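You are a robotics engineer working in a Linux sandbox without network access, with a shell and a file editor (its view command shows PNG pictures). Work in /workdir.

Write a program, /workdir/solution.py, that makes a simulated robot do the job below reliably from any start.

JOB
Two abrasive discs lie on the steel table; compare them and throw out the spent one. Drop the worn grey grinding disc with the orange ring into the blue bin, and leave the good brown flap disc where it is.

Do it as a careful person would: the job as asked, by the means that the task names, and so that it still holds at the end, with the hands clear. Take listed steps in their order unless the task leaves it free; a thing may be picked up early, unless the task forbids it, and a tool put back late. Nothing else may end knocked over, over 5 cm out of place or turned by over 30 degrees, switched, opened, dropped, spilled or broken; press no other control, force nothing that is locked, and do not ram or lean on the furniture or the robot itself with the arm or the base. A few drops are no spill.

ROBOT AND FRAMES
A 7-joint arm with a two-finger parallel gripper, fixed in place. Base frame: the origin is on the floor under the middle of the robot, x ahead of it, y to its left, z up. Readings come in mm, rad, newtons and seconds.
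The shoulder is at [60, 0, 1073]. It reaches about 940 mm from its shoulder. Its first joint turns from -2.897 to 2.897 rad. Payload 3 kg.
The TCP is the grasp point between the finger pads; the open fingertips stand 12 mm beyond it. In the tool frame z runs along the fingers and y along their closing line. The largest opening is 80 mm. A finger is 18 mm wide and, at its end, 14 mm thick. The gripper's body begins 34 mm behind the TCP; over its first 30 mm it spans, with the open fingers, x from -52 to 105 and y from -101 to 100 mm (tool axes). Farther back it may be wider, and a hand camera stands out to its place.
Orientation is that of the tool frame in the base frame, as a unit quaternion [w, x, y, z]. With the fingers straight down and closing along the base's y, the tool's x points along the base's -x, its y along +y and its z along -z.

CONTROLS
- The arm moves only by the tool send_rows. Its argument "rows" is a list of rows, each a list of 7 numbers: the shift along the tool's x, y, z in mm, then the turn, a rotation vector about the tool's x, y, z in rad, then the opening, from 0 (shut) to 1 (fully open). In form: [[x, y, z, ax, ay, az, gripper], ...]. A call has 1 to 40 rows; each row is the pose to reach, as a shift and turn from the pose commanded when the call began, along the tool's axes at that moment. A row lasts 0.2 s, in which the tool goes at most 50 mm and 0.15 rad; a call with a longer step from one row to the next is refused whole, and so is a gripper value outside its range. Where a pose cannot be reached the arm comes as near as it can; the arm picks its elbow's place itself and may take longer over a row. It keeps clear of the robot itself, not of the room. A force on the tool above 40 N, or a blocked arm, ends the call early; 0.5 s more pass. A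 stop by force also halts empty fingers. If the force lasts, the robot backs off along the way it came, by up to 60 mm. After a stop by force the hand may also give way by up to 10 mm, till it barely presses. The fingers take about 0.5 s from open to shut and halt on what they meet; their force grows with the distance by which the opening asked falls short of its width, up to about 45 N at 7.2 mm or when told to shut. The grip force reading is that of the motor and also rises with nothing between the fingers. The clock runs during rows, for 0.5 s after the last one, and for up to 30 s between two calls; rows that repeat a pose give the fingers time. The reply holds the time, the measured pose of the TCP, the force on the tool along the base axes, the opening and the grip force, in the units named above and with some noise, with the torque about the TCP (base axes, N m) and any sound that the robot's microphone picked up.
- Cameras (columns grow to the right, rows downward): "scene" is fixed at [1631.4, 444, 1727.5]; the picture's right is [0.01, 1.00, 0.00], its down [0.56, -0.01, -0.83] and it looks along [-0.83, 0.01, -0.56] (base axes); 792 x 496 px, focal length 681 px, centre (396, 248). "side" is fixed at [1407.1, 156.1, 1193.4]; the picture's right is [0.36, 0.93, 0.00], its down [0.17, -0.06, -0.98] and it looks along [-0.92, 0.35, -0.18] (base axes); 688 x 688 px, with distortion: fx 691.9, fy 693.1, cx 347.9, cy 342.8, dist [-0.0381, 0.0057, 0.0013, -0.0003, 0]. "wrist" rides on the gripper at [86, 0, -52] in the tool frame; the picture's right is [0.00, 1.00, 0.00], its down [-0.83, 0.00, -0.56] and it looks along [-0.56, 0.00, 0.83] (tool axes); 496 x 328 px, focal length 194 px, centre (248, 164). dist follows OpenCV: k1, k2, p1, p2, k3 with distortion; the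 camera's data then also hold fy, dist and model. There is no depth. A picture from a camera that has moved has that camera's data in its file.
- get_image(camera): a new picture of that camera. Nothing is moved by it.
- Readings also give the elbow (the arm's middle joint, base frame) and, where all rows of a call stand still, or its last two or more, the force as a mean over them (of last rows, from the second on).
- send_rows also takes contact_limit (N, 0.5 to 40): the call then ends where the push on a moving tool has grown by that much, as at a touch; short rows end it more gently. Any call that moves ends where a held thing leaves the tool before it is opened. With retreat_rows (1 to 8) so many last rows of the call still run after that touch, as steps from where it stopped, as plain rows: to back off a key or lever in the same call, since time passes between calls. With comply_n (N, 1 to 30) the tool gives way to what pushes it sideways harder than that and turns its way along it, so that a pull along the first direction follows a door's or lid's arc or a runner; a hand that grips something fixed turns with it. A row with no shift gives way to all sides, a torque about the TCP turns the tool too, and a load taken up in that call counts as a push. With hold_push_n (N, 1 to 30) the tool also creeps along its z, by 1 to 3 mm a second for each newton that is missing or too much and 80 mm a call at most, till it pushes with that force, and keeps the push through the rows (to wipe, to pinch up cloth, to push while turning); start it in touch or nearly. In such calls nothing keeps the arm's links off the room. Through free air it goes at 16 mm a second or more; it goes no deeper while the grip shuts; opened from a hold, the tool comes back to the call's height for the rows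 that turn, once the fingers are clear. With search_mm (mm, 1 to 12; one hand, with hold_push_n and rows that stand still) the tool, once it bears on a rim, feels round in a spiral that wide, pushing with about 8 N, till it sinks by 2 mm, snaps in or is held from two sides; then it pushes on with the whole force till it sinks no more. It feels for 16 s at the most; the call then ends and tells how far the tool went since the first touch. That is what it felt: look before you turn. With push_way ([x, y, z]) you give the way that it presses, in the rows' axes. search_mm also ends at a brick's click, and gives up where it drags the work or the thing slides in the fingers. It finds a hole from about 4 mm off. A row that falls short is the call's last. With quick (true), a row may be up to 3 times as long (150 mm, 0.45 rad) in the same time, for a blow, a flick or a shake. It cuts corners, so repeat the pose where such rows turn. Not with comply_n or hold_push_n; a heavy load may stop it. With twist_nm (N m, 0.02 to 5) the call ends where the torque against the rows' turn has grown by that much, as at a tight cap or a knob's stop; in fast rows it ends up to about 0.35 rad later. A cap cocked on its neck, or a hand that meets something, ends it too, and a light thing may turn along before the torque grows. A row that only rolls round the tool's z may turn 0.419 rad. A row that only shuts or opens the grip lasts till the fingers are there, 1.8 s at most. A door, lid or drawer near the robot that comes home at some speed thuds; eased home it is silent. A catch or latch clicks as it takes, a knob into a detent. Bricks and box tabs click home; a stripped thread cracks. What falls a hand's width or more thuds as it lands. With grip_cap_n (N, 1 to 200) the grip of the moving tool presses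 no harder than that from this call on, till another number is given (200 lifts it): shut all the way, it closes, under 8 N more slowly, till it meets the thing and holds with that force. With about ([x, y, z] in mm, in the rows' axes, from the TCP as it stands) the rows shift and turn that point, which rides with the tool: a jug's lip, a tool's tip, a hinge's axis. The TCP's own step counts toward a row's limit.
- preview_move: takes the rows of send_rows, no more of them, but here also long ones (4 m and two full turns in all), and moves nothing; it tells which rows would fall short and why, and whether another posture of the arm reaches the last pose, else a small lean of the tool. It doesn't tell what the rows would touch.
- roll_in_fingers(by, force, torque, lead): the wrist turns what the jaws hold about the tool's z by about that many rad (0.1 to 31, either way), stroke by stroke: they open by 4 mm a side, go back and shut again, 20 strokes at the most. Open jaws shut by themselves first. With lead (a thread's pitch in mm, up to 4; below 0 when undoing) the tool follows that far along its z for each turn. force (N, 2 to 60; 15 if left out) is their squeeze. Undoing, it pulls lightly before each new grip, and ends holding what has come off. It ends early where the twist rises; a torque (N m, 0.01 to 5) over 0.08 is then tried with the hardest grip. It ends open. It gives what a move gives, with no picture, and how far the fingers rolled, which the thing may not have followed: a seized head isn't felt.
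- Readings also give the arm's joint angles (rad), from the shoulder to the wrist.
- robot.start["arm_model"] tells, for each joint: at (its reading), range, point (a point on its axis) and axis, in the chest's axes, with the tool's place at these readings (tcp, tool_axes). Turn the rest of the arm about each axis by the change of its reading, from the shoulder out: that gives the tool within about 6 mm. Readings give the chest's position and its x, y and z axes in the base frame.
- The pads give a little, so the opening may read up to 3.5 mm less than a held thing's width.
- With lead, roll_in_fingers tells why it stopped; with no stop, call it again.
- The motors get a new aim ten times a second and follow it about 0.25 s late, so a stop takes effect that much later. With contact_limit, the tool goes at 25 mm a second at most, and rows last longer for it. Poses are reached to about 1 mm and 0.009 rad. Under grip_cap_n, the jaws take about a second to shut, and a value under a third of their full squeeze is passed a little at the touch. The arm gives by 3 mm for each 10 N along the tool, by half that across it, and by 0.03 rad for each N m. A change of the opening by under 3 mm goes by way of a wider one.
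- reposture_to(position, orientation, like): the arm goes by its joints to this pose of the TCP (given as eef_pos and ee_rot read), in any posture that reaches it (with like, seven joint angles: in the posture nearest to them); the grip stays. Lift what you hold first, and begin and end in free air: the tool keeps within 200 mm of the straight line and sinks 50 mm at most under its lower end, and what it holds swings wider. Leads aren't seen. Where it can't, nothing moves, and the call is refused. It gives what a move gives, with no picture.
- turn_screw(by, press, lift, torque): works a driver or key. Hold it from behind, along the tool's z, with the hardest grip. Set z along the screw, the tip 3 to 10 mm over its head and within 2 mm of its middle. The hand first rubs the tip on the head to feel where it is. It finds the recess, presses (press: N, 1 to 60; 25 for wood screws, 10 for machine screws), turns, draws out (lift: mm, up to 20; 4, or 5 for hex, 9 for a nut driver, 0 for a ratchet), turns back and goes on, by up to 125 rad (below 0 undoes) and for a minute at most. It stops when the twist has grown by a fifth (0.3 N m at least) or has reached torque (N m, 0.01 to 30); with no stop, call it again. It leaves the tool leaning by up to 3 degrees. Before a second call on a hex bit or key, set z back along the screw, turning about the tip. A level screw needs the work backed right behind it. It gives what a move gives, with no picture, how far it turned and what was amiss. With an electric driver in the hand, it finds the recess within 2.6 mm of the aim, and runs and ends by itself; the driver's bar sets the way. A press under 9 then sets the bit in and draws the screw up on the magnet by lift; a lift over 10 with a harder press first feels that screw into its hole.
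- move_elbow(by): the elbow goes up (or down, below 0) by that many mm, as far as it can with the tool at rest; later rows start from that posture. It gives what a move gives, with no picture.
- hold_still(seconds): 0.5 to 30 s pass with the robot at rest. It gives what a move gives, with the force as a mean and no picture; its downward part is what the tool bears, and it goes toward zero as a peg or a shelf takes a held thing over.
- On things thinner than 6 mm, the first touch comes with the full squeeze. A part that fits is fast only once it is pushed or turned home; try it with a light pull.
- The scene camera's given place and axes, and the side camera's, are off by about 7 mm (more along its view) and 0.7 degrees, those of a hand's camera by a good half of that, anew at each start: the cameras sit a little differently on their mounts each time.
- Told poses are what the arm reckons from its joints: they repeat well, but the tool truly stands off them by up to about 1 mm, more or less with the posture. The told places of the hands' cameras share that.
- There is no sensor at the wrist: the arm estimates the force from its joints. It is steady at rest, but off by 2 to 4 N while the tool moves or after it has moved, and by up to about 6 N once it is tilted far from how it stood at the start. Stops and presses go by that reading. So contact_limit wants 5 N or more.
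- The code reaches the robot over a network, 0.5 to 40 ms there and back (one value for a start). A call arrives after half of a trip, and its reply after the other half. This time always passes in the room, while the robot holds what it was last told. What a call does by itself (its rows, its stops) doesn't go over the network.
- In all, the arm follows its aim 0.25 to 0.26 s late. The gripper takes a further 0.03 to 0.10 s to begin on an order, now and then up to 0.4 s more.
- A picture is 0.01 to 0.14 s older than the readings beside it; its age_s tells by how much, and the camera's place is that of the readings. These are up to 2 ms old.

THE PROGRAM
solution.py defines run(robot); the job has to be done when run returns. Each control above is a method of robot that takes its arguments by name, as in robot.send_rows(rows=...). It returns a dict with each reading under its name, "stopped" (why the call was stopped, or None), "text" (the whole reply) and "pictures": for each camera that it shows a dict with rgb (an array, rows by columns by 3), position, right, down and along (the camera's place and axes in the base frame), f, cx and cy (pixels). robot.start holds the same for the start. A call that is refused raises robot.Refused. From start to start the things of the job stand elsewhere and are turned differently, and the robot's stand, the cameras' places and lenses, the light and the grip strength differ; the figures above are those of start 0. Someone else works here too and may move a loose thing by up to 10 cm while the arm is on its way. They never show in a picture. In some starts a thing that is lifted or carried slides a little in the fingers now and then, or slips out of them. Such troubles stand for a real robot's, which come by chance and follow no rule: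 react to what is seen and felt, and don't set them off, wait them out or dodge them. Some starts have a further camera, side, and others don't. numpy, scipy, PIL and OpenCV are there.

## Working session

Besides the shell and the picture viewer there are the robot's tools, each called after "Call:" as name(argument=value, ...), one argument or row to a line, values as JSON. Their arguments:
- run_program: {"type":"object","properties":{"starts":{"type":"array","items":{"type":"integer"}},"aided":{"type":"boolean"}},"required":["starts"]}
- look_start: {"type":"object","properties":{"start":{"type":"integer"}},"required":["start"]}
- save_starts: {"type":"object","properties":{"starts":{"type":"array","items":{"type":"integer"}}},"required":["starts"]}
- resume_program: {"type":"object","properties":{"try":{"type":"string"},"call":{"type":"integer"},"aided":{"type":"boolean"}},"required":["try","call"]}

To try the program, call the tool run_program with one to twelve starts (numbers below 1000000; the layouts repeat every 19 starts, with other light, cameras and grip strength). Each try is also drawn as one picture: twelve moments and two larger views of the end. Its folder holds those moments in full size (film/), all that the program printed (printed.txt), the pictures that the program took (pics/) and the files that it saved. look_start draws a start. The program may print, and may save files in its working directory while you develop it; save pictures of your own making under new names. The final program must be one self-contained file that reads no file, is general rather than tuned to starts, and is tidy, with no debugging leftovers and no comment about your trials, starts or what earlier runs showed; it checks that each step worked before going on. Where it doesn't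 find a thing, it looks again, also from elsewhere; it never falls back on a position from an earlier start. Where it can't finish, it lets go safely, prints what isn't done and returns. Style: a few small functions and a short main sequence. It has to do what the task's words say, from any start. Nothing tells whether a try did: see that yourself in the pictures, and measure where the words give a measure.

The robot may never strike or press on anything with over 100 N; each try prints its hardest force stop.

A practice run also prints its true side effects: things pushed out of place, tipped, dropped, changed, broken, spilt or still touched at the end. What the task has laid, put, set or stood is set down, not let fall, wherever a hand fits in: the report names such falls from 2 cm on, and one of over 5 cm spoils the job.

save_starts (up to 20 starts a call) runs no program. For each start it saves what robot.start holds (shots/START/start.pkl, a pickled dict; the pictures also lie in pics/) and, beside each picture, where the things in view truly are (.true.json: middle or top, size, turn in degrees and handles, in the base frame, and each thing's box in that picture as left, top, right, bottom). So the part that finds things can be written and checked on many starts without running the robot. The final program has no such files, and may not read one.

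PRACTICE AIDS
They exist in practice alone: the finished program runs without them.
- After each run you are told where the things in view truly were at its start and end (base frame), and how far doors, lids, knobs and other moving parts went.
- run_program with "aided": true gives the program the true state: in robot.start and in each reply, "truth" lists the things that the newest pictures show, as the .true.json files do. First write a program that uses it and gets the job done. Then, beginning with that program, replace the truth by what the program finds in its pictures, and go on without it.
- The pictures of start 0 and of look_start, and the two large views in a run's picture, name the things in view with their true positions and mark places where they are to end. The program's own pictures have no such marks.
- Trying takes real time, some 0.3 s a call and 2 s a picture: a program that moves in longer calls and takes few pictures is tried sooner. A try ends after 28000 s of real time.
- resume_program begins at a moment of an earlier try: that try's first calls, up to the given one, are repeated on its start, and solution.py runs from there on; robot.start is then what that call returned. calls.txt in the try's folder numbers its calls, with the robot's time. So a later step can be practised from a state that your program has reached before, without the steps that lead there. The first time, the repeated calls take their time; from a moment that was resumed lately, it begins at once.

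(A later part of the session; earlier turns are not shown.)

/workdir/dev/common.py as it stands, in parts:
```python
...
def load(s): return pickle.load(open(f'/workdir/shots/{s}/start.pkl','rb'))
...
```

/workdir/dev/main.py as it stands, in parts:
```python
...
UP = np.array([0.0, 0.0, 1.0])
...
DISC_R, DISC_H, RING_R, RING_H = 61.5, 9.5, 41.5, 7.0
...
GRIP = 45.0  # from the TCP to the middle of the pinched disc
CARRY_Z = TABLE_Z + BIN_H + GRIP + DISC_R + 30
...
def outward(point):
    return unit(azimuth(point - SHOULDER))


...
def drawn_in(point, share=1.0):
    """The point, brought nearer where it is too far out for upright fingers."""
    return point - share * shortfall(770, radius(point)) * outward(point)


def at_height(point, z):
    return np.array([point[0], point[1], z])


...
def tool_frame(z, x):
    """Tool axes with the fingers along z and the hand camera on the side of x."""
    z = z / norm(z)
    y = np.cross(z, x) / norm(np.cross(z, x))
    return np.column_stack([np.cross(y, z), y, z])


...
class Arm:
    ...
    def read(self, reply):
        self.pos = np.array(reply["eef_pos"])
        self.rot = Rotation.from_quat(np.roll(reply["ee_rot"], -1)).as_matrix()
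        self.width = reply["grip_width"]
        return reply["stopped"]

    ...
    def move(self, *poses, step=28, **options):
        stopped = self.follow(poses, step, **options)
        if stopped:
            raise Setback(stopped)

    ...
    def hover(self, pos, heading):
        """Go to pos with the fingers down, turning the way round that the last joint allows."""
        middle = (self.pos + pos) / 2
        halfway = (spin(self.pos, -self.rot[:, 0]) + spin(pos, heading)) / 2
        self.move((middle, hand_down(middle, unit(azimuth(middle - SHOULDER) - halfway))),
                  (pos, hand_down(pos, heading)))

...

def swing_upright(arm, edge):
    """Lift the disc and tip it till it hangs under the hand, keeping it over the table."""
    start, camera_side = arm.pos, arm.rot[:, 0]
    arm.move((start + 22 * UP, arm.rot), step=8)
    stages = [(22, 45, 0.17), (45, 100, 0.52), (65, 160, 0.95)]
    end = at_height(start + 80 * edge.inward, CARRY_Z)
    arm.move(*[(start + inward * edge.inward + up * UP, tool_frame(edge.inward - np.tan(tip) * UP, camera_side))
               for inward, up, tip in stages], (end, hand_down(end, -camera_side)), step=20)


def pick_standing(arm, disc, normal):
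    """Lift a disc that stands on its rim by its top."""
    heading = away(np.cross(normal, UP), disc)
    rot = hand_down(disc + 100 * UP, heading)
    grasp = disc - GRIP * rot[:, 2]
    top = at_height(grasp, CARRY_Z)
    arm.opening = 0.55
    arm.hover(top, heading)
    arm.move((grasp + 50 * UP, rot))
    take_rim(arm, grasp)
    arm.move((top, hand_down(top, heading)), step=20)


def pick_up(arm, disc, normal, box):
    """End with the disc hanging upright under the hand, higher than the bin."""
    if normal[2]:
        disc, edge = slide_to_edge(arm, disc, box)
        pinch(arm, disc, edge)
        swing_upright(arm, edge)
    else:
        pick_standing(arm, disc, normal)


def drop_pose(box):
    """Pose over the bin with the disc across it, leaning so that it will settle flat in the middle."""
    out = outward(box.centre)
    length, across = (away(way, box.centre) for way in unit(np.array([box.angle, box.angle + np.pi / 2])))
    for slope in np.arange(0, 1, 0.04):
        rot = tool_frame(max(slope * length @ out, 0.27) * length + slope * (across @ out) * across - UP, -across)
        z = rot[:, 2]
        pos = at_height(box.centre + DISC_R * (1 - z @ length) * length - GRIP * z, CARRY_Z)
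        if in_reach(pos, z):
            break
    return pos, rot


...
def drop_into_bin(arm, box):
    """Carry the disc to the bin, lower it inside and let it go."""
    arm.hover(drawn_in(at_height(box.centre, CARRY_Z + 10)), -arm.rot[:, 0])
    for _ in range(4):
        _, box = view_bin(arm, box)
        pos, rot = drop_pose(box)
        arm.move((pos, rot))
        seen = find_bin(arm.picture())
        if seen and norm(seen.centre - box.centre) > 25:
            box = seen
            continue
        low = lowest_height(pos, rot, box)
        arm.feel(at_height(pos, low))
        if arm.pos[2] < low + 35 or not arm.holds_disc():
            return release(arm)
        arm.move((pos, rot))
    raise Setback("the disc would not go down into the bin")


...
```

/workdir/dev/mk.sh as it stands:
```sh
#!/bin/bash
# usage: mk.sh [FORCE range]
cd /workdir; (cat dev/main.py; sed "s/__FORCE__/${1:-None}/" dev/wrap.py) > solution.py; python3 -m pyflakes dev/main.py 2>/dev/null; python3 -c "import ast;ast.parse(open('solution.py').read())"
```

```bash
cd /workdir; cat runs/009_start14/log.txt | cut -c1-260 | sed -n 1,140p
```

```text
1 reposture_to g<reposture<look_at<overview t 1.7 p [432.5, 303.5, 1130.5] F [0.3, 0.7, -0.6] w 80.0 q [0.66, -0.24, 0.02, 2.18, 0.01, 1.21, -0.0] 
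2 get_image {'camera': 'wrist'} g<picture<look_at<overview [('worn', [322.0, 717.0, 805.0], -18.0, 0), ('offc', [581.0, 489.0, 862.0], 147.0, 0), ('four', [578.0, 734.0, 803.0], 51.0, 0), ('plyw', [557.0, 434.0, 813.0], 159.0, 0), ('plyw', [565.0, 500.0, 813.0
       best_circle 1.4s (([324.7, 704.1, 807. ]), (0.27838045))
       find_bin 0.1s Bin(centre=([581.1, 482.9, 800. ]), angle=(0.9831892632636088))
3 reposture_to g<reposture<look_at<overview t 5.0 p [228.6, 449.6, 1130.2] F [-0.2, 1.3, -0.8] w 80.0 q [1.18, -0.24, 0.04, 2.19, 0.01, 1.2, -0.01] 
4 get_image {'camera': 'wrist'} g<picture<look_at<overview [('worn', [322.0, 717.0, 805.0], -18.0, 0), ('offc', [581.0, 489.0, 862.0], 147.0, 0), ('four', [578.0, 734.0, 803.0], 51.0, 0)]
       find_edge 0.5s Edge(inward=([0.7, 0.7, 0. ]), along=([-0.7,  0.7,  0. ]), point=([241.9, 621.4, 800. ]), extent=([-225.6,  225.6]))
       find_bin 0.1s Bin(centre=([584.4, 485.5, 800. ]), angle=(0.9740198176307527))
5 send_rows g<follow<move<hover t 8.3 p [261.0, 638.3, 999.2] F [-1.7, -1.3, -1.0] w 80.0 q [1.2, 0.43, 0.08, 1.66, -0.04, 1.05, 0.51] 
6 get_image {'camera': 'wrist'} g<picture<slide_to_edge<pick_up [('worn', [322.0, 717.0, 805.0], -18.0, 0), ('offc', [581.0, 489.0, 862.0], 147.0, 0), ('four', [578.0, 734.0, 803.0], 51.0, 0), ('plyw', [565.0, 500.0, 813.0], 122.0, 0), ('plyw', [557.0, 434.0, 
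       best_circle 0.0s (([322.2, 710.6, 807. ]), (0.3718309))
       find_edge 0.4s Edge(inward=([0.7, 0.7, 0. ]), along=([-0.7,  0.7,  0. ]), point=([236.5, 625.1, 800. ]), extent=([-225.6,  225.6]))
       find_bin 0.1s Bin(centre=([578.8, 483.6, 800. ]), angle=(0.9845230160915569))
       find_clutter 0.0s 447
       plan_route 0.0s [[322.2 710.6 807. ] [322.2 710.6 807. ] [254.2 642.8 807. ]]
       plan_press 0.2s (([0., 0., 0.]), ([0.7, 0.7, 0. ]))
7 send_rows g<follow<move<hover t 10.6 p [322.5, 710.1, 951.5] F [0.5, 0.5, -0.2] w 8.2 q [1.18, 0.8, 0.07, 1.18, -0.05, 1.17, 0.46] 
8 send_rows g<follow<move<drag t 11.7 p [321.7, 711.0, 917.3] F [0.2, -0.2, -1.7] w 8.2 q [1.18, 0.84, 0.07, 1.2, -0.06, 1.1, 0.46] 
9 send_rows g<follow<feel<drag t 17.7 p [322.1, 711.3, 821.8] F [0.2, 0.0, -0.7] w 8.2 q [1.19, 0.98, 0.04, 1.2, -0.04, 0.96, 0.45] STOP stopped in row 27: the force on the tool changed by as much as was ask
10 get_image {'camera': 'wrist'} g<picture<drag<slide_to_edge [('worn', [323.0, 717.0, 805.0], -18.0, 0), ('offc', [581.0, 489.0, 862.0], 147.0, 0), ('four', [578.0, 734.0, 803.0], 51.0, 0), ('plyw', [565.0, 500.0, 813.0], 122.0, 0), ('plyw', [624.0, 527.0, 81
       best_circle 0.0s (([320.1, 711.4, 807. ]), (0.30681896))
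11 send_rows g<follow<move<drag t 21.5 p [255.5, 644.9, 821.8] F [2.0, 3.3, 10.2] w 8.0 q [1.23, 0.71, 0.05, 1.71, -0.05, 0.72, 0.52] 
12 send_rows g<follow<move<drag t 22.6 p [254.4, 642.7, 829.6] F [-1.2, 0.4, 0.3] w 8.2 q [1.23, 0.69, 0.05, 1.72, -0.05, 0.74, 0.52] 
13 send_rows g<follow<move<drag t 24.3 p [254.5, 642.2, 944.9] F [0.0, 0.1, -1.1] w 80.0 q [1.21, 0.5, 0.07, 1.7, -0.04, 0.94, 0.51] 
14 send_rows g<follow<move<hover t 25.5 p [254.3, 642.6, 1000.3] F [-0.3, 0.2, -0.2] w 80.0 q [1.21, 0.44, 0.08, 1.65, -0.04, 1.05, 0.52] 
15 get_image {'camera': 'wrist'} g<picture<slide_to_edge<pick_up [('worn', [255.0, 650.0, 805.0], -18.0, 0), ('offc', [581.0, 489.0, 862.0], 147.0, 0), ('four', [578.0, 734.0, 803.0], 51.0, 0), ('plyw', [565.0, 500.0, 813.0], 122.0, 0), ('plyw', [557.0, 434.0,
       best_circle 0.0s (([255.9, 644.8, 807. ]), (0.39627063))
       find_edge 0.4s Edge(inward=([0.7, 0.7, 0. ]), along=([-0.7,  0.7,  0. ]), point=([236.8, 625.7, 800. ]), extent=([-229.2,  229.2]))
       find_bin 0.1s Bin(centre=([578.5, 483.2, 800. ]), angle=(0.9880038664928588))
       find_clutter 0.0s 392
       plan_route 0.0s [[255.9 644.8 807. ] [255.9 644.8 807. ] [254.5 643.4 807. ]]
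16 send_rows g<follow<move<hover t 30.4 p [254.3, 642.9, 1000.0] F [-0.2, 0.1, -0.7] w 80.0 q [1.03, 0.45, 0.3, 1.65, -0.15, 1.06, -0.99] 
17 get_image {'camera': 'wrist'} g<picture<check_camera<g [('worn', [255.0, 650.0, 805.0], -18.0, 0), ('offc', [581.0, 489.0, 862.0], 147.0, 0), ('four', [578.0, 734.0, 803.0], 51.0, 0), ('plyw', [565.0, 500.0, 813.0], 122.0, 0), ('plyw', [557.0, 434.0, 813.0]
       best_circle 0.0s (([260.4, 653.7, 807. ]), (0.38864648))
       check_camera 0.0s (([253.7, 651.6, 807. ]), Edge(inward=([0.7, 0.7, 0. ]), along=([-0.7,  0.7,  0. ]), point=([234.7, 632.4, 800. ]), extent=([-229.2,  229.2])))
18 send_rows g<follow<move<pinch t 31.9 p [172.3, 570.0, 1000.1] F [0.2, 0.2, -0.1] w 80.0 q [1.03, 0.18, 0.36, 2.04, -0.09, 0.93, -0.93] 
19 reposture_to g<reposture<pinch<pick_up t 35.7 p [172.8, 569.7, 914.7] F [0.1, 1.0, -0.9] w 80.0 q [1.86, 0.41, -0.25, 2.39, -2.24, 1.26, 1.36] 
20 get_image {'camera': 'wrist'} g<picture<pinch<pick_up [('worn', [255.0, 650.0, 805.0], -18.0, 0), ('offc', [581.0, 489.0, 862.0], 147.0, 0), ('four', [578.0, 734.0, 803.0], 51.0, 0), ('plyw', [565.0, 500.0, 813.0], 122.0, 0), ('plyw', [557.0, 434.0, 813.0],
       best_circle 0.0s (([253.3, 650.2, 807. ]), (0.3635734))
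21 send_rows g<follow<move<pinch t 37.5 p [190.6, 587.7, 804.8] F [0.1, 0.6, -1.1] w 44.0 q [1.82, 0.76, -0.22, 2.18, -2.25, 1.33, 1.5] 
22 send_rows g<follow<feel<take_rim t 40.7 p [221.9, 619.9, 805.2] F [-0.1, 0.6, 0.3] w 44.0 q [1.76, 0.81, -0.24, 2.07, -2.3, 1.26, 1.48] 
23 send_rows g<set_grip<take_rim<pinch t 42.0 p [221.8, 619.9, 804.9] F [-0.2, 0.4, 0.1] w 9.3 q [1.76, 0.81, -0.24, 2.07, -2.3, 1.26, 1.48] 
24 send_rows g<follow<move<swing_upright t 43.3 p [221.9, 620.0, 826.6] F [0.9, 0.8, -2.6] w 9.3 q [1.76, 0.74, -0.24, 2.11, -2.31, 1.24, 1.46] 
25 send_rows g<follow<move<swing_upright t 47.4 p [277.2, 673.6, 1041.8] F [0.5, -0.6, -1.2] w 0.0 q [1.06, 0.47, 0.27, 1.54, -0.21, 1.05, -0.97] STOP stopped in row 18: the held thing left the tool; the commanded pose is
26 send_rows g<set_grip<withdraw<throw_out t 49.0 p [276.7, 673.8, 1042.4] F [0.5, -0.1, -0.1] w 80.0 q [1.06, 0.47, 0.27, 1.54, -0.21, 1.05, -0.97] 
27 send_rows g<follow<withdraw<throw_out t 50.7 p [272.3, 669.7, 1091.6] F [-1.4, 0.2, -1.4] w 80.0 q [1.05, 0.42, 0.28, 1.48, -0.2, 1.15, -0.98] 
28 send_rows g<follow<move<hover t 57.2 p [529.6, 514.9, 1073.8] F [0.2, 0.3, -1.3] w 80.0 q [0.97, 0.48, -0.18, 1.4, 0.09, 1.27, 1.03] 
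29 send_rows g<follow<move<hover t 58.8 p [564.4, 494.0, 1071.5] F [-0.2, 0.6, -1.5] w 80.0 q [0.95, 0.52, -0.23, 1.35, 0.12, 1.28, 1.3] 
30 get_image {'camera': 'wrist'} g<picture<view_bin<throw_out [('worn', [253.0, 643.0, 805.0], -11.0, 0), ('offc', [581.0, 489.0, 862.0], 147.0, 0), ('four', [578.0, 734.0, 803.0], 51.0, 0), ('plyw', [565.0, 500.0, 813.0], 122.0, 0), ('plyw', [557.0, 434.0, 81
       find_bin 0.1s Bin(centre=([580. , 492.2, 800. ]), angle=(0.9894495565845071))
       disc_in_bin 0.0s False
31 reposture_to g<reposture<look_at<find_again t 62.5 p [321.8, 549.5, 1129.8] F [-0.7, 0.2, -0.8] w 80.0 q [1.06, 0.15, 0.07, 1.72, -0.01, 1.27, -0.83] 
32 get_image {'camera': 'wrist'} g<picture<look_at<find_again [('worn', [253.0, 643.0, 805.0], -11.0, 0), ('offc', [581.0, 489.0, 862.0], 147.0, 0), ('four', [578.0, 734.0, 803.0], 51.0, 0), ('plyw', [565.0, 500.0, 813.0], 122.0, 0), ('plyw', [557.0, 434.0, 81
33 reposture_to g<reposture<look_at<find_again t 64.4 p [233.0, 545.8, 1130.0] F [-0.2, -0.8, -0.5] w 80.0 q [1.14, 0.04, 0.13, 1.86, -0.0, 1.24, 0.01] 
34 get_image {'camera': 'wrist'} g<picture<look_at<find_again [('worn', [253.0, 643.0, 805.0], -11.0, 0), ('offc', [581.0, 489.0, 862.0], 147.0, 0), ('four', [578.0, 734.0, 803.0], 51.0, 0)]
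35 reposture_to g<reposture<look_at<find_again t 66.3 p [161.9, 599.9, 1130.0] F [0.8, -0.1, -1.2] w 80.0 q [1.36, 0.15, 0.04, 1.72, -0.01, 1.27, 0.84] 
36 get_image {'camera': 'wrist'} g<picture<look_at<find_again [('worn', [253.0, 643.0, 805.0], -11.0, 0), ('offc', [581.0, 489.0, 862.0], 147.0, 0), ('four', [578.0, 734.0, 803.0], 51.0, 0)]
       best_rim 0.1s (([251.7, 644.1, 804.8]), (0.63949555))
       find_fallen 2.3s (([251.7, 644.1, 804.8]), ([0., 0., 1.]))
37 reposture_to g<reposture<look_at<overview t 70.5 p [197.3, 460.1, 1129.9] F [0.2, 1.0, -0.2] w 80.0 q [1.28, -0.24, 0.0, 2.19, 0.0, 1.2, 0.0] 
38 get_image {'camera': 'wrist'} g<picture<look_at<overview [('worn', [253.0, 643.0, 805.0], -11.0, 0), ('offc', [581.0, 489.0, 862.0], 147.0, 0), ('four', [578.0, 734.0, 803.0], 51.0, 0)]
       find_edge 0.4s Edge(inward=([0.7, 0.7, 0. ]), along=([-0.7,  0.7,  0. ]), point=([235.5, 627.9, 800. ]), extent=([-229.2,  229.2]))
       find_bin 0.1s Bin(centre=([580.1, 490.1, 800. ]), angle=(0.9755751902528893))
39 send_rows g<follow<move<hover t 73.8 p [253.1, 645.5, 999.5] F [0.6, 0.0, -0.6] w 80.0 q [1.26, 0.45, 0.02, 1.64, -0.01, 1.06, 0.5] 
40 get_image {'camera': 'wrist'} g<picture<slide_to_edge<pick_up [('worn', [253.0, 643.0, 805.0], -11.0, 0), ('offc', [581.0, 489.0, 862.0], 147.0, 0), ('four', [578.0, 734.0, 803.0], 51.0, 0), ('plyw', [565.0, 500.0, 813.0], 122.0, 0), ('plyw', [557.0, 434.0,
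       best_circle 0.0s (([251.1, 644.2, 807. ]), (0.40854645))
       find_edge 0.4s Edge(inward=([0.7, 0.7, 0. ]), along=([-0.7,  0.7,  0. ]), point=([236.3, 629.4, 800. ]), extent=([-229.2,  229.2]))
       find_bin 0.1s Bin(centre=([577.1, 489.5, 800. ]), angle=(0.990498504443156))
       find_clutter 0.0s 380
       plan_route 0.0s [[251.1 644.2 807. ] [251.1 644.2 807. ] [253.9 647.1 807. ]]
41 send_rows g<follow<move<hover t 78.7 p [252.8, 645.2, 999.5] F [0.4, 1.0, -0.6] w 80.0 q [1.05, 0.46, 0.27, 1.64, -0.14, 1.07, -0.99] 
42 get_image {'camera': 'wrist'} g<picture<check_camera<g [('worn', [253.0, 643.0, 805.0], -11.0, 0), ('offc', [581.0, 489.0, 862.0], 147.0, 0), ('four', [578.0, 734.0, 803.0], 51.0, 0), ('plyw', [565.0, 500.0, 813.0], 122.0, 0), ('plyw', [557.0, 434.0, 813.0]
       best_circle 0.0s (([251.6, 644.1, 807. ]), (0.41011557))
       check_camera 0.0s (([251.4, 644.4, 807. ]), Edge(inward=([0.7, 0.7, 0. ]), along=([-0.7,  0.7,  0. ]), point=([236.6, 629.5, 800. ]), extent=([-229.2,  229.2])))
43 send_rows g<follow<move<pinch t 80.5 p [169.9, 562.5, 1000.2] F [0.3, 0.8, -2.0] w 80.0 q [1.05, 0.16, 0.34, 2.07, -0.07, 0.93, -0.93] 
44 reposture_to g<reposture<pinch<pick_up t 84.3 p [170.0, 563.0, 914.7] F [0.5, 0.5, -0.4] w 80.0 q [1.77, 0.39, -0.15, 2.41, -2.25, 1.3, 1.34] 
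45 get_image {'camera': 'wrist'} g<picture<pinch<pick_up [('worn', [253.0, 643.0, 805.0], -11.0, 0), ('offc', [581.0, 489.0, 862.0], 147.0, 0), ('four', [578.0, 734.0, 803.0], 51.0, 0), ('plyw', [565.0, 500.0, 813.0], 122.0, 0), ('plyw', [557.0, 434.0, 813.0],
       best_circle 0.0s (([250.9, 643.8, 807. ]), (0.3738179))
46 send_rows g<follow<move<pinch t 86.1 p [188.2, 580.9, 804.9] F [0.8, 1.0, -2.2] w 44.0 q [1.74, 0.74, -0.14, 2.21, -2.27, 1.37, 1.49] 
47 send_rows g<follow<feel<take_rim t 89.2 p [219.6, 612.5, 804.9] F [0.4, 1.2, -0.8] w 44.0 q [1.69, 0.78, -0.16, 2.1, -2.33, 1.3, 1.46] 
48 send_rows g<set_grip<take_rim<pinch t 90.5 p [219.6, 612.5, 805.0] F [0.6, 1.2, -0.6] w 9.4 q [1.69, 0.78, -0.16, 2.1, -2.33, 1.3, 1.46] 
49 send_rows g<follow<move<swing_upright t 91.9 p [219.3, 612.4, 826.3] F [1.2, 0.2, -3.2] w 9.4 q [1.69, 0.72, -0.17, 2.14, -2.33, 1.29, 1.44] 
50 send_rows g<follow<move<swing_upright t 96.4 p [276.2, 669.7, 1061.9] F [-0.1, 0.5, -1.7] w 9.4 q [1.0, 0.53, 0.34, 1.38, -0.18, 1.26, -1.0] 
51 send_rows g<follow<move<hover t 99.9 p [579.8, 491.7, 1071.3] F [0.2, -0.2, -2.4] w 9.4 q [0.62, 0.56, 0.19, 1.28, -0.11, 1.31, -1.54] 
52 send_rows g<follow<move<hover t 106.4 p [565.4, 502.0, 1071.4] F [-1.1, -0.3, -3.5] w 9.4 q [0.92, 0.54, -0.18, 1.31, 0.1, 1.3, 0.96] 
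53 send_rows g<follow<move<hover t 108.0 p [563.3, 502.5, 1071.2] F [-0.2, 1.1, -2.7] w 9.4 q [0.95, 0.55, -0.23, 1.31, 0.12, 1.31, 1.31] 
54 get_image {'camera': 'wrist'} g<picture<view_bin<drop_into_bin [('worn', [562.0, 503.0, 1026.0], 147.0, 90), ('offc', [581.0, 489.0, 862.0], 147.0, 0), ('four', [578.0, 734.0, 803.0], 51.0, 0), ('plyw', [565.0, 500.0, 813.0], 122.0, 0), ('plyw', [624.0, 527
       find_bin 0.1s Bin(centre=([580.1, 491.9, 800. ]), angle=(0.9890669215614181))
       drop_pose 0.0s (([ 598.6,  520.1, 1061.5]), ([[-0.8,  0.5,  0.1],       [ 0.5,  0.8,  0.2],       [ 0. ,  0.3, -1. ]]))
55 send_rows g<follow<move<drop_into_bin t 109.6 p [598.8, 520.5, 1061.8] F [0.6, -0.1, -3.5] w 9.4 q [0.92, 0.51, -0.21, 1.45, 0.2, 0.94, 1.24] 
56 get_image {'camera': 'wrist'} g<picture<drop_into_bin<throw_out [('worn', [604.0, 531.0, 1018.0], 137.0, 105), ('offc', [581.0, 489.0, 862.0], 147.0, 0), ('four', [578.0, 734.0, 803.0], 51.0, 0), ('plyw', [624.0, 527.0, 813.0], 167.0, 0), ('plyw', [565.0, 5
       find_bin 0.1s Bin(centre=([579.4, 492. , 800. ]), angle=(0.9845122036174929))
       lowest_height 0.0s 922.502662274382
57 send_rows g<follow<feel<drop_into_bin t 116.3 p [598.3, 520.5, 942.3] F [-0.3, 0.4, -2.5] w 9.4 q [0.9, 0.64, -0.17, 1.57, 0.24, 0.7, 1.2] 
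58 send_rows g<follow<feel<drop_into_bin t 118.0 p [598.9, 520.7, 925.9] F [-0.3, 0.8, 2.1] w 9.4 q [0.89, 0.66, -0.16, 1.57, 0.25, 0.66, 1.19] 
59 send_rows g<set_grip<release<drop_into_bin t 120.0 p [599.0, 520.5, 926.1] F [-0.3, 0.9, -1.3] w 79.5 q [0.89, 0.66, -0.15, 1.58, 0.25, 0.66, 1.19] 
60 send_rows g<follow<move<release t 122.3 p [598.7, 520.1, 967.3] F [1.5, 1.1, -1.0] w 79.5 q [0.9, 0.6, -0.17, 1.56, 0.23, 0.73, 1.2] 
61 send_rows g<follow<move<release t 123.8 p [599.0, 520.4, 1061.8] F [0.2, 1.5, -2.0] w 79.5 q [0.9, 0.51, -0.18, 1.46, 0.19, 0.93, 1.24] 
62 send_rows g<follow<move<hover t 125.4 p [563.3, 502.9, 1071.4] F [1.2, 0.1, -1.6] w 79.5 q [0.93, 0.54, -0.2, 1.31, 0.11, 1.3, 1.31] 
63 get_image {'camera': 'wrist'} g<picture<view_bin<throw_out [('worn', [599.0, 532.0, 828.0], 116.0, 162), ('offc', [581.0, 489.0, 862.0], 147.0, 0), ('four', [578.0, 734.0, 803.0], 51.0, 0), ('plyw', [564.0, 500.0, 813.0], 122.0, 0), ('plyw', [617.0, 513.0, 
       find_bin 0.1s Bin(centre=([579.7, 492.1, 800. ]), angle=(0.9892785141177413))
       disc_in_bin 0.0s True
```

```bash
cd /workdir; for d in runs/009_*; do echo $d; grep -A1 -E "get_image.*(drop_into_bin)" $d/log.txt | grep -oE "\('offc', \[[^]]*\], -?[0-9]+|find_bin.*" | tr '\n' ' '; echo; done; cat runs/009_start14/printed.txt
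```

```text
runs/009_start0
('offc', [788.0, 335.0, 862.0], -107 find_bin 0.1s Bin(centre=([788. , 333.9, 800. ]), angle=(2.8463570000756993)) ('offc', [788.0, 335.0, 862.0], -107 find_bin 0.1s Bin(centre=([788.9, 333.1, 800. ]), angle=(2.8573418954742444)) 
runs/009_start1
('offc', [678.0, 329.0, 862.0], 101 find_bin 0.1s Bin(centre=([679., 329., 800.]), angle=(0.18815484103065064)) ('offc', [678.0, 329.0, 862.0], 101 find_bin 0.1s Bin(centre=([680.2, 326.8, 800. ]), angle=(0.1953498798369708)) 
runs/009_start10
('offc', [728.0, 376.0, 862.0], 47 find_bin 0.1s Bin(centre=([731.2, 373.2, 800. ]), angle=(-0.7574534934390199)) ('offc', [728.0, 376.0, 862.0], 47 find_bin 0.1s Bin(centre=([732.4, 372.1, 800. ]), angle=(-0.7545935772538438)) 
runs/009_start11
('offc', [736.0, 463.0, 862.0], 87 find_bin 0.1s Bin(centre=([736.8, 463.3, 800. ]), angle=(-0.04897500017127718)) ('offc', [736.0, 463.0, 862.0], 87 find_bin 0.1s Bin(centre=([737.6, 462.6, 800. ]), angle=(-0.041910227047765335)) 
runs/009_start13
('offc', [707.0, 376.0, 862.0], -137 find_bin 0.1s Bin(centre=([704.8, 375.5, 800. ]), angle=(-0.8235198671978537)) ('offc', [707.0, 376.0, 862.0], -137 find_bin 0.2s Bin(centre=([704.5, 374.6, 800. ]), angle=(-0.8328911311751541)) 
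runs/009_start14
('offc', [581.0, 489.0, 862.0], 147 find_bin 0.1s Bin(centre=([580.1, 491.9, 800. ]), angle=(0.9890669215614181)) ('offc', [581.0, 489.0, 862.0], 147 find_bin 0.1s Bin(centre=([579.4, 492. , 800. ]), angle=(0.9845122036174929)) 
runs/009_start15
('offc', [682.0, 529.0, 862.0], 141 find_bin 0.1s Bin(centre=([682.7, 532.4, 800. ]), angle=(0.8822994939508815)) ('offc', [682.0, 529.0, 862.0], 141 find_bin 0.1s Bin(centre=([685.2, 536. , 800. ]), angle=(0.8819671696520016)) 
runs/009_start16
('offc', [716.0, 446.0, 862.0], -44 find_bin 0.1s Bin(centre=([712.7, 443.5, 800. ]), angle=(0.8153597106454576)) ('offc', [716.0, 446.0, 862.0], -44 find_bin 0.1s Bin(centre=([714.5, 445.9, 800. ]), angle=(0.8162607690512509)) 
runs/009_start17
('offc', [655.0, 410.0, 862.0], 73 find_bin 0.1s Bin(centre=([651.1, 412. , 800. ]), angle=(-0.29104001030417487)) ('offc', [655.0, 410.0, 862.0], 73 find_bin 0.1s Bin(centre=([646.5, 409.9, 800. ]), angle=(2.8560028098466823)) 
runs/009_start4
('offc', [491.0, 600.0, 862.0], -124 find_bin 0.1s Bin(centre=([491.8, 595.9, 800. ]), angle=(2.5423223824893157)) ('offc', [491.0, 600.0, 862.0], -124 find_bin 0.1s Bin(centre=([489.3, 595.3, 800. ]), angle=(2.5406567933518396)) 
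Looking again: the disc slipped out of the fingers.
The worn disc is in the bin.
```

```bash
cd /workdir; cp dev/main.py dev/main_v2.py; python3 - <<'E'
s=open('dev/main.py').read()
old=s[s.index('def swing_upright'):s.index('def pick_standing')]
new='''def swing_up(arm, edge):
    """Lift the disc and tip it till it hangs aslant under the hand, bringing it in over the table."""
    start, camera_side = arm.pos, arm.rot[:, 0]
    arm.move((start + 22 * UP, arm.rot), step=8)
    stages = [(25, 45, 0.17), (75, 100, 0.52), (105, 170, 0.87), (110, CARRY_Z - start[2], 1.05)]
    arm.move(*[(start + inward * edge.inward + up * UP, tool_frame(edge.inward - np.tan(tip) * UP, camera_side))
               for inward, up, tip in stages], step=20)


'''
s=s.replace(old,new).replace('swing_upright(arm, edge)','swing_up(arm, edge)')
s=s.replace('End with the disc hanging upright under the hand','End with the disc hanging under the hand')
s=s.replace('''    arm.hover(drawn_in(at_height(box.centre, CARRY_Z + 10)), -arm.rot[:, 0])
''','''    over = at_height(box.centre - 25 * outward(box.centre), CARRY_Z + 10)
    arm.move((over, tool_frame(0.55 * outward(over) - UP, arm.rot[:, 0])))
''')
s=s.replace('box.centre + DISC_R * (1 - z @ length) * length - GRIP * z','box.centre + (12 - DISC_R * z @ length) * length - GRIP * z')
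s=s.replace('leaning so that it will settle flat in the middle','its lower edge over the middle, leaning so that it will settle')
open('dev/main.py','w').write(s)
E
diff dev/main_v2.py dev/main.py; dev/mk.sh; python3 - <<'E'
import pickle,glob
st=pickle.load(open(sorted(glob.glob('/workdir/shots/*/start.pkl'))[0],'rb'))
print([j['range'] for j in st['arm_model']['joints']] if 'joints' in st['arm_model'] else st['arm_model'])
E
```

```text
566,567c566,567
< def swing_upright(arm, edge):
<     """Lift the disc and tip it till it hangs under the hand, keeping it over the table."""
---
> def swing_up(arm, edge):
>     """Lift the disc and tip it till it hangs aslant under the hand, bringing it in over the table."""
570,571c570
<     stages = [(22, 45, 0.17), (45, 100, 0.52), (65, 160, 0.95)]
<     end = at_height(start + 80 * edge.inward, CARRY_Z)
---
>     stages = [(25, 45, 0.17), (75, 100, 0.52), (105, 170, 0.87), (110, CARRY_Z - start[2], 1.05)]
573c572
<                for inward, up, tip in stages], (end, hand_down(end, -camera_side)), step=20)
---
>                for inward, up, tip in stages], step=20)
590c589
<     """End with the disc hanging upright under the hand, higher than the bin."""
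---
>     """End with the disc hanging under the hand, higher than the bin."""
594c593
<         swing_upright(arm, edge)
---
>         swing_up(arm, edge)
600c599
<     """Pose over the bin with the disc across it, leaning so that it will settle flat in the middle."""
---
>     """Pose over the bin with the disc across it, its lower edge over the middle, leaning so that it will settle."""
606c605
<         pos = at_height(box.centre + DISC_R * (1 - z @ length) * length - GRIP * z, CARRY_Z)
---
>         pos = at_height(box.centre + (12 - DISC_R * z @ length) * length - GRIP * z, CARRY_Z)
628c627,628
<     arm.hover(drawn_in(at_height(box.centre, CARRY_Z + 10)), -arm.rot[:, 0])
---
>     over = at_height(box.centre - 25 * outward(box.centre), CARRY_Z + 10)
>     arm.move((over, tool_frame(0.55 * outward(over) - UP, arm.rot[:, 0])))
{'at': [1.03254, -0.33702, 0.02409, 2.19458, 0.0075, 1.28247, 1.05331], 'range': [[-2.86234, 2.86234], [-1.72788, 1.72788], [-2.86234, 2.86234], [0.10472, 3.03687], [-2.86234, 2.86234], [-0.57596, 3.12414], [-3.64774, 2.07694]], 'point': [[60.0, 0.0, 0.0], [60.0, 0.0, 0.0], [6.4, -89.7, 298.2], [44.6, -21.9, 325.5], [237.9, 318.7, 296.0], [237.9, 318.7, 296.0], [281.7, 395.3, 189.1]], 'axis': [[0.0, 0.0, 1.0], [-0.8586, 0.5127, 0.0], [-0.1695, -0.2839, 0.9437], [-0.87, 0.4931, -0.008], [0.4749, 0.8334, -0.2828], [-0.869, 0.4949, -0.0008], [0.0015, 0.0009, -1.0]], 'slides': [False, False, False, False, False, False, False], 'tcp': [281.8, 395.4, 89.1], 'tool_axes': [[-1.0, 0.0002, -0.0015], [0.0001, 1.0, 0.0009], [0.0015, 0.0009, -1.0]]}
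```

Call:
run_program(
  starts=[14,15,16,0,1,11,4,2,3,5,6,7],
  aided=true,
)

```text
start 14: the program ran to its end; ended at 406 s after 197 calls; force stops 0; side effects: new disc was pushed out of place; picture: runs/010_start14/film.png
truly, at the start (base frame, mm): worn grinding disc middle [322.0, 717.0, 805.0], turned -18.0 degrees; offcut bin middle [581.0, 489.0, 862.0], turned 147.0 degrees; four-and-a-half-inch coarse flap disc middle [578.0, 734.0, 803.0], turned 51.0 degrees; plywood offcut middle [557.0, 434.0, 813.0], turned 159.0 degrees; plywood offcut middle [565.0, 500.0, 813.0], turned 122.0 degrees
truly, at the end (base frame, mm): worn grinding disc middle [555.0, 448.0, 827.0], turned -139.0 degrees; offcut bin middle [581.0, 489.0, 862.0], turned 147.0 degrees; four-and-a-half-inch coarse flap disc middle [392.0, 641.0, 803.0], turned 47.0 degrees; plywood offcut middle [568.0, 504.0, 813.0], turned 123.0 degrees; plywood offcut middle [624.0, 527.0, 813.0], turned 167.0 degrees; plywood offcut middle [572.0, 433.0, 813.0], turned 159.0 degrees; drill spindle middle [876.0, 525.0, 862.0], turned to -0.0 degrees (shut 0.0, open 360.0); sanding block middle [516.0, 870.0, 815.0], turned -65.0 degrees
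truly, parts that move: drill spindle turns from 0 (shut) to 360 (open) degrees: -0 at the start, -0 to -0 on the way, -0 at the end
Looking again: the disc slipped out of the fingers.
Looking again: the disc would not slide to the edge.
Looking again: the disc would not slide to the edge.
The worn disc is in the bin.

start 15: the program ran to its end; ended at 74 s after 38 calls; force stops 0; side effects: none; picture: runs/010_start15/film.png
truly, at the start (base frame, mm): worn grinding disc middle [436.0, 586.0, 805.0], turned 117.0 degrees; offcut bin middle [682.0, 529.0, 862.0], turned 141.0 degrees; four-and-a-half-inch coarse flap disc middle [584.0, 718.0, 803.0], turned -177.0 degrees
truly, at the end (base frame, mm): worn grinding disc middle [652.0, 499.0, 827.0], turned -22.0 degrees; offcut bin middle [682.0, 529.0, 862.0], turned 141.0 degrees; four-and-a-half-inch coarse flap disc middle [584.0, 718.0, 803.0], turned -177.0 degrees; plywood offcut middle [652.0, 476.0, 813.0], turned 153.0 degrees; plywood offcut middle [672.0, 549.0, 813.0], turned 119.0 degrees; plywood offcut middle [728.0, 563.0, 813.0], turned 161.0 degrees; drill spindle middle [876.0, 525.0, 862.0], turned to -0.0 degrees (shut 0.0, open 360.0); nineteen-millimetre spanner middle [778.0, 848.0, 805.0], turned -123.0 degrees
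truly, parts that move: drill spindle turns from 0 (shut) to 360 (open) degrees: -0 at the start, -0 to -0 on the way, -0 at the end
The worn disc is in the bin.

start 16: the program ran to its end; ended at 85 s after 39 calls; force stops 0; side effects: none; picture: runs/010_start16/film.png
truly, at the start (base frame, mm): worn grinding disc middle [607.0, 576.0, 805.0], turned -29.0 degrees; offcut bin middle [715.0, 448.0, 862.0], turned -44.0 degrees; four-and-a-half-inch coarse flap disc middle [573.0, 771.0, 803.0], turned -135.0 degrees
truly, at the end (base frame, mm): worn grinding disc middle [695.0, 421.0, 827.0], turned 140.0 degrees; offcut bin middle [714.0, 448.0, 862.0], turned -44.0 degrees; four-and-a-half-inch coarse flap disc middle [573.0, 771.0, 803.0], turned -135.0 degrees; plywood offcut middle [732.0, 424.0, 813.0], turned -75.0 degrees; plywood offcut middle [749.0, 498.0, 813.0], turned -32.0 degrees; plywood offcut middle [697.0, 363.0, 813.0], turned 16.0 degrees; drill spindle middle [876.0, 596.0, 862.0], turned to -0.0 degrees (shut 0.0, open 360.0); drill tool head middle [1040.0, 418.0, 890.0], turned -133.0 degrees; drill head speed dial middle [1100.0, 351.0, 936.0], turned to -45.0 degrees (shut -45.0, open 45.0)
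truly, parts that move: drill spindle turns from 0 (shut) to 360 (open) degrees: -0 at the start, -0 to -0 on the way, -0 at the end; drill head speed dial turns from -45 (shut) to 45 (open) degrees: -45 at the start, -45 to -45 on the way, -45 at the end; drill head rocker switch turns from -12 (shut) to 12 (open) degrees: -12 at the start, -12 to -12 on the way, -12 at the end
The worn disc is in the bin.

start 0: the program ran to its end; ended at 72 s after 37 calls; force stops 0; side effects: none; picture: runs/010_start0/film.png
truly, at the start (base frame, mm): worn grinding disc middle [354.0, 733.0, 805.0], turned 15.0 degrees; offcut bin middle [788.0, 335.0, 862.0], turned -107.0 degrees; four-and-a-half-inch coarse flap disc middle [716.0, 680.0, 803.0], turned -91.0 degrees
truly, at the end (base frame, mm): worn grinding disc middle [765.0, 348.0, 827.0], turned -39.0 degrees; offcut bin middle [788.0, 335.0, 862.0], turned -107.0 degrees; four-and-a-half-inch coarse flap disc middle [716.0, 680.0, 803.0], turned -91.0 degrees; plywood offcut middle [764.0, 308.0, 813.0], turned -148.0 degrees; plywood offcut middle [737.0, 365.0, 813.0], turned -86.0 degrees; plywood offcut middle [848.0, 327.0, 813.0], turned -95.0 degrees; drill spindle middle [912.0, 560.0, 862.0], turned to -0.0 degrees (shut 0.0, open 360.0); drill head speed dial middle [1135.0, 316.0, 936.0], turned to -45.0 degrees (shut -45.0, open 45.0); drill tool head middle [1075.0, 382.0, 890.0], turned -133.0 degrees; drill head rocker switch middle [1170.0, 348.0, 930.0], turned to -12.0 degrees (shut -12.0, open 12.0)
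truly, parts that move: drill spindle turns from 0 (shut) to 360 (open) degrees: -0 at the start, -0 to -0 on the way, -0 at the end; drill head speed dial turns from -45 (shut) to 45 (open) degrees: -45 at the start, -45 to -45 on the way, -45 at the end; drill head rocker switch turns from -12 (shut) to 12 (open) degrees: -12 at the start, -12 to -12 on the way, -12 at the end; pack one catch turns from 0 (shut) to 9 (open) degrees: -0 at the start, -0 to -0 on the way, -0 at the end
The worn disc is in the bin.

start 1: the program ran to its end; ended at 88 s after 39 calls; force stops 0; side effects: none; picture: runs/010_start1/film.png
truly, at the start (base frame, mm): worn grinding disc middle [352.0, 774.0, 805.0], turned 137.0 degrees; offcut bin middle [678.0, 329.0, 862.0], turned 101.0 degrees; four-and-a-half-inch coarse flap disc middle [534.0, 746.0, 803.0], turned -51.0 degrees
truly, at the end (base frame, mm): worn grinding disc middle [629.0, 319.0, 827.0], turned 99.0 degrees; offcut bin middle [678.0, 329.0, 862.0], turned 101.0 degrees; four-and-a-half-inch coarse flap disc middle [534.0, 746.0, 803.0], turned -51.0 degrees; plywood offcut middle [677.0, 349.0, 813.0], turned 76.0 degrees; plywood offcut middle [735.0, 324.0, 813.0], turned 121.0 degrees; drill spindle middle [841.0, 560.0, 862.0], turned to -0.0 degrees (shut 0.0, open 360.0); drill head speed dial middle [1065.0, 316.0, 936.0], turned to -45.0 degrees (shut -45.0, open 45.0); drill tool head middle [1005.0, 382.0, 890.0], turned -133.0 degrees; drill head rocker switch middle [1100.0, 348.0, 930.0], turned to -12.0 degrees (shut -12.0, open 12.0)
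truly, parts that move: drill spindle turns from 0 (shut) to 360 (open) degrees: -0 at the start, -0 to -0 on the way, -0 at the end; drill head speed dial turns from -45 (shut) to 45 (open) degrees: -45 at the start, -45 to -45 on the way, -45 at the end; drill head rocker switch turns from -12 (shut) to 12 (open) degrees: -12 at the start, -12 to -12 on the way, -12 at the end
The worn disc is in the bin.

start 11: the program ran to its end; ended at 70 s after 37 calls; force stops 0; side effects: none; picture: runs/010_start11/film.png
truly, at the start (base frame, mm): worn grinding disc middle [476.0, 582.0, 805.0], turned -20.0 degrees; offcut bin middle [736.0, 463.0, 862.0], turned 87.0 degrees; four-and-a-half-inch coarse flap disc middle [676.0, 733.0, 803.0], turned -118.0 degrees
truly, at the end (base frame, mm): worn grinding disc middle [693.0, 469.0, 827.0], turned -69.0 degrees; offcut bin middle [735.0, 464.0, 862.0], turned 86.0 degrees; four-and-a-half-inch coarse flap disc middle [676.0, 733.0, 803.0], turned -118.0 degrees; plywood offcut middle [746.0, 487.0, 813.0], turned 74.0 degrees; plywood offcut middle [790.0, 445.0, 813.0], turned 107.0 degrees; drill spindle middle [947.0, 525.0, 862.0], turned to -0.0 degrees (shut 0.0, open 360.0)
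truly, parts that move: drill spindle turns from 0 (shut) to 360 (open) degrees: -0 at the start, -0 to -0 on the way, -0 at the end
The worn disc is in the bin.

start 4: the program ran to its end; ended at 93 s after 46 calls; force stops 0; side effects: none; picture: runs/010_start4/film.png
truly, at the start (base frame, mm): worn grinding disc middle [370.0, 825.0, 805.0], turned 134.0 degrees; offcut bin middle [491.0, 600.0, 862.0], turned -124.0 degrees; four-and-a-half-inch coarse flap disc middle [643.0, 700.0, 803.0], turned -135.0 degrees
truly, at the end (base frame, mm): worn grinding disc middle [469.0, 615.0, 826.0], turned 50.0 degrees; offcut bin middle [491.0, 600.0, 862.0], turned -124.0 degrees; four-and-a-half-inch coarse flap disc middle [643.0, 700.0, 803.0], turned -135.0 degrees; plywood offcut middle [439.0, 586.0, 813.0], turned 162.0 degrees; plywood offcut middle [546.0, 574.0, 813.0], turned -112.0 degrees; sanding block middle [587.0, 870.0, 815.0], turned -65.0 degrees
The worn disc is in the bin.

start 2: the program ran to its end; ended at 71 s after 39 calls; force stops 0; side effects: none; picture: runs/010_start2/film.png
truly, at the start (base frame, mm): worn grinding disc middle [295.0, 646.0, 805.0], turned 143.0 degrees; offcut bin middle [708.0, 468.0, 862.0], turned 55.0 degrees; four-and-a-half-inch coarse flap disc middle [573.0, 661.0, 803.0], turned 51.0 degrees
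truly, at the end (base frame, mm): worn grinding disc middle [677.0, 484.0, 827.0], turned 80.0 degrees; offcut bin middle [708.0, 468.0, 862.0], turned 55.0 degrees; four-and-a-half-inch coarse flap disc middle [573.0, 661.0, 803.0], turned 51.0 degrees; plywood offcut middle [738.0, 478.0, 813.0], turned 38.0 degrees; plywood offcut middle [747.0, 423.0, 813.0], turned 72.0 degrees; drill spindle middle [911.0, 490.0, 862.0], turned to -0.0 degrees (shut 0.0, open 360.0)
truly, parts that move: drill spindle turns from 0 (shut) to 360 (open) degrees: -0 at the start, -0 to -0 on the way, -0 at the end
The worn disc is in the bin.

start 3: the program ran to its end; ended at 349 s after 182 calls; force stops 0; side effects: none; picture: runs/010_start3/film.png
truly, at the start (base frame, mm): worn grinding disc middle [274.0, 782.0, 805.0], turned 162.0 degrees; offcut bin middle [618.0, 373.0, 862.0], turned -154.0 degrees; four-and-a-half-inch coarse flap disc middle [581.0, 721.0, 803.0], turned 65.0 degrees
truly, at the end (base frame, mm): worn grinding disc middle [635.0, 331.0, 827.0], turned -23.0 degrees; offcut bin middle [618.0, 373.0, 862.0], turned -154.0 degrees; four-and-a-half-inch coarse flap disc middle [581.0, 721.0, 803.0], turned 65.0 degrees; plywood offcut middle [598.0, 369.0, 813.0], turned -179.0 degrees; plywood offcut middle [607.0, 429.0, 813.0], turned -134.0 degrees; plywood offcut middle [653.0, 324.0, 813.0], turned -142.0 degrees; drill spindle middle [841.0, 560.0, 862.0], turned to -0.0 degrees (shut 0.0, open 360.0)
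truly, parts that move: drill spindle turns from 0 (shut) to 360 (open) degrees: -0 at the start, -0 to -0 on the way, -0 at the end; drill head speed dial turns from -45 (shut) to 45 (open) degrees: -45 at the start, -45 to -45 on the way, -45 at the end
Looking again: the disc slipped out of the fingers.
Looking again: the disc slipped out of the fingers.
Looking again: the disc slipped out of the fingers.
Looking again: the disc slipped out of the fingers.
The worn disc is in the bin.

start 5: the program ran to its end; ended at 71 s after 37 calls; force stops 0; side effects: none; picture: runs/010_start5/film.png
truly, at the start (base frame, mm): worn grinding disc middle [438.0, 580.0, 805.0], turned 73.0 degrees; offcut bin middle [670.0, 419.0, 862.0], turned 117.0 degrees; four-and-a-half-inch coarse flap disc middle [634.0, 667.0, 803.0], turned 147.0 degrees; plywood offcut middle [621.0, 383.0, 813.0], turned 129.0 degrees; plywood offcut middle [661.0, 437.0, 813.0], turned 92.0 degrees
truly, at the end (base frame, mm): worn grinding disc middle [633.0, 397.0, 827.0], turned 54.0 degrees; offcut bin middle [670.0, 419.0, 862.0], turned 117.0 degrees; four-and-a-half-inch coarse flap disc middle [634.0, 667.0, 803.0], turned 147.0 degrees; plywood offcut middle [670.0, 441.0, 813.0], turned 95.0 degrees; plywood offcut middle [726.0, 430.0, 813.0], turned 137.0 degrees; drill spindle middle [876.0, 525.0, 862.0], turned to -0.0 degrees (shut 0.0, open 360.0); drill tool head middle [1040.0, 347.0, 890.0], turned -133.0 degrees
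truly, parts that move: drill spindle turns from 0 (shut) to 360 (open) degrees: -0 at the start, -0 to -0 on the way, -0 at the end
The worn disc is in the bin.

start 6: the program ran to its end; ended at 76 s after 38 calls; force stops 0; side effects: none; picture: runs/010_start6/film.png
truly, at the start (base frame, mm): worn grinding disc middle [421.0, 652.0, 805.0], turned -51.0 degrees; offcut bin middle [622.0, 418.0, 862.0], turned 154.0 degrees; four-and-a-half-inch coarse flap disc middle [608.0, 665.0, 803.0], turned -135.0 degrees
truly, at the end (base frame, mm): worn grinding disc middle [606.0, 371.0, 823.0], turned 167.0 degrees; offcut bin middle [621.0, 418.0, 862.0], turned 154.0 degrees; four-and-a-half-inch coarse flap disc middle [608.0, 665.0, 803.0], turned -135.0 degrees; plywood offcut middle [594.0, 438.0, 813.0], turned 145.0 degrees; plywood offcut middle [659.0, 460.0, 813.0], turned 174.0 degrees; plywood offcut middle [550.0, 348.0, 813.0], turned 167.0 degrees; drill spindle middle [912.0, 489.0, 862.0], turned to -0.0 degrees (shut 0.0, open 360.0)
truly, parts that move: drill spindle turns from 0 (shut) to 360 (open) degrees: -0 at the start, -0 to -0 on the way, -0 at the end
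The worn disc is in the bin.

start 7: the program ran to its end; ended at 70 s after 37 calls; force stops 0; side effects: none; picture: runs/010_start7/film.png
truly, at the start (base frame, mm): worn grinding disc middle [338.0, 669.0, 805.0], turned 47.0 degrees; offcut bin middle [607.0, 430.0, 862.0], turned -84.0 degrees; four-and-a-half-inch coarse flap disc middle [545.0, 709.0, 803.0], turned 163.0 degrees
truly, at the end (base frame, mm): worn grinding disc middle [586.0, 435.0, 826.0], turned -3.0 degrees; offcut bin middle [607.0, 430.0, 862.0], turned -84.0 degrees; four-and-a-half-inch coarse flap disc middle [545.0, 709.0, 803.0], turned 163.0 degrees; plywood offcut middle [590.0, 393.0, 813.0], turned -131.0 degrees; plywood offcut middle [665.0, 446.0, 813.0], turned -72.0 degrees; drill spindle middle [806.0, 525.0, 862.0], turned to -0.0 degrees (shut 0.0, open 360.0); drill tool head middle [969.0, 347.0, 890.0], turned -133.0 degrees
truly, parts that move: drill spindle turns from 0 (shut) to 360 (open) degrees: -0 at the start, -0 to -0 on the way, -0 at the end
The worn disc is in the bin.
```

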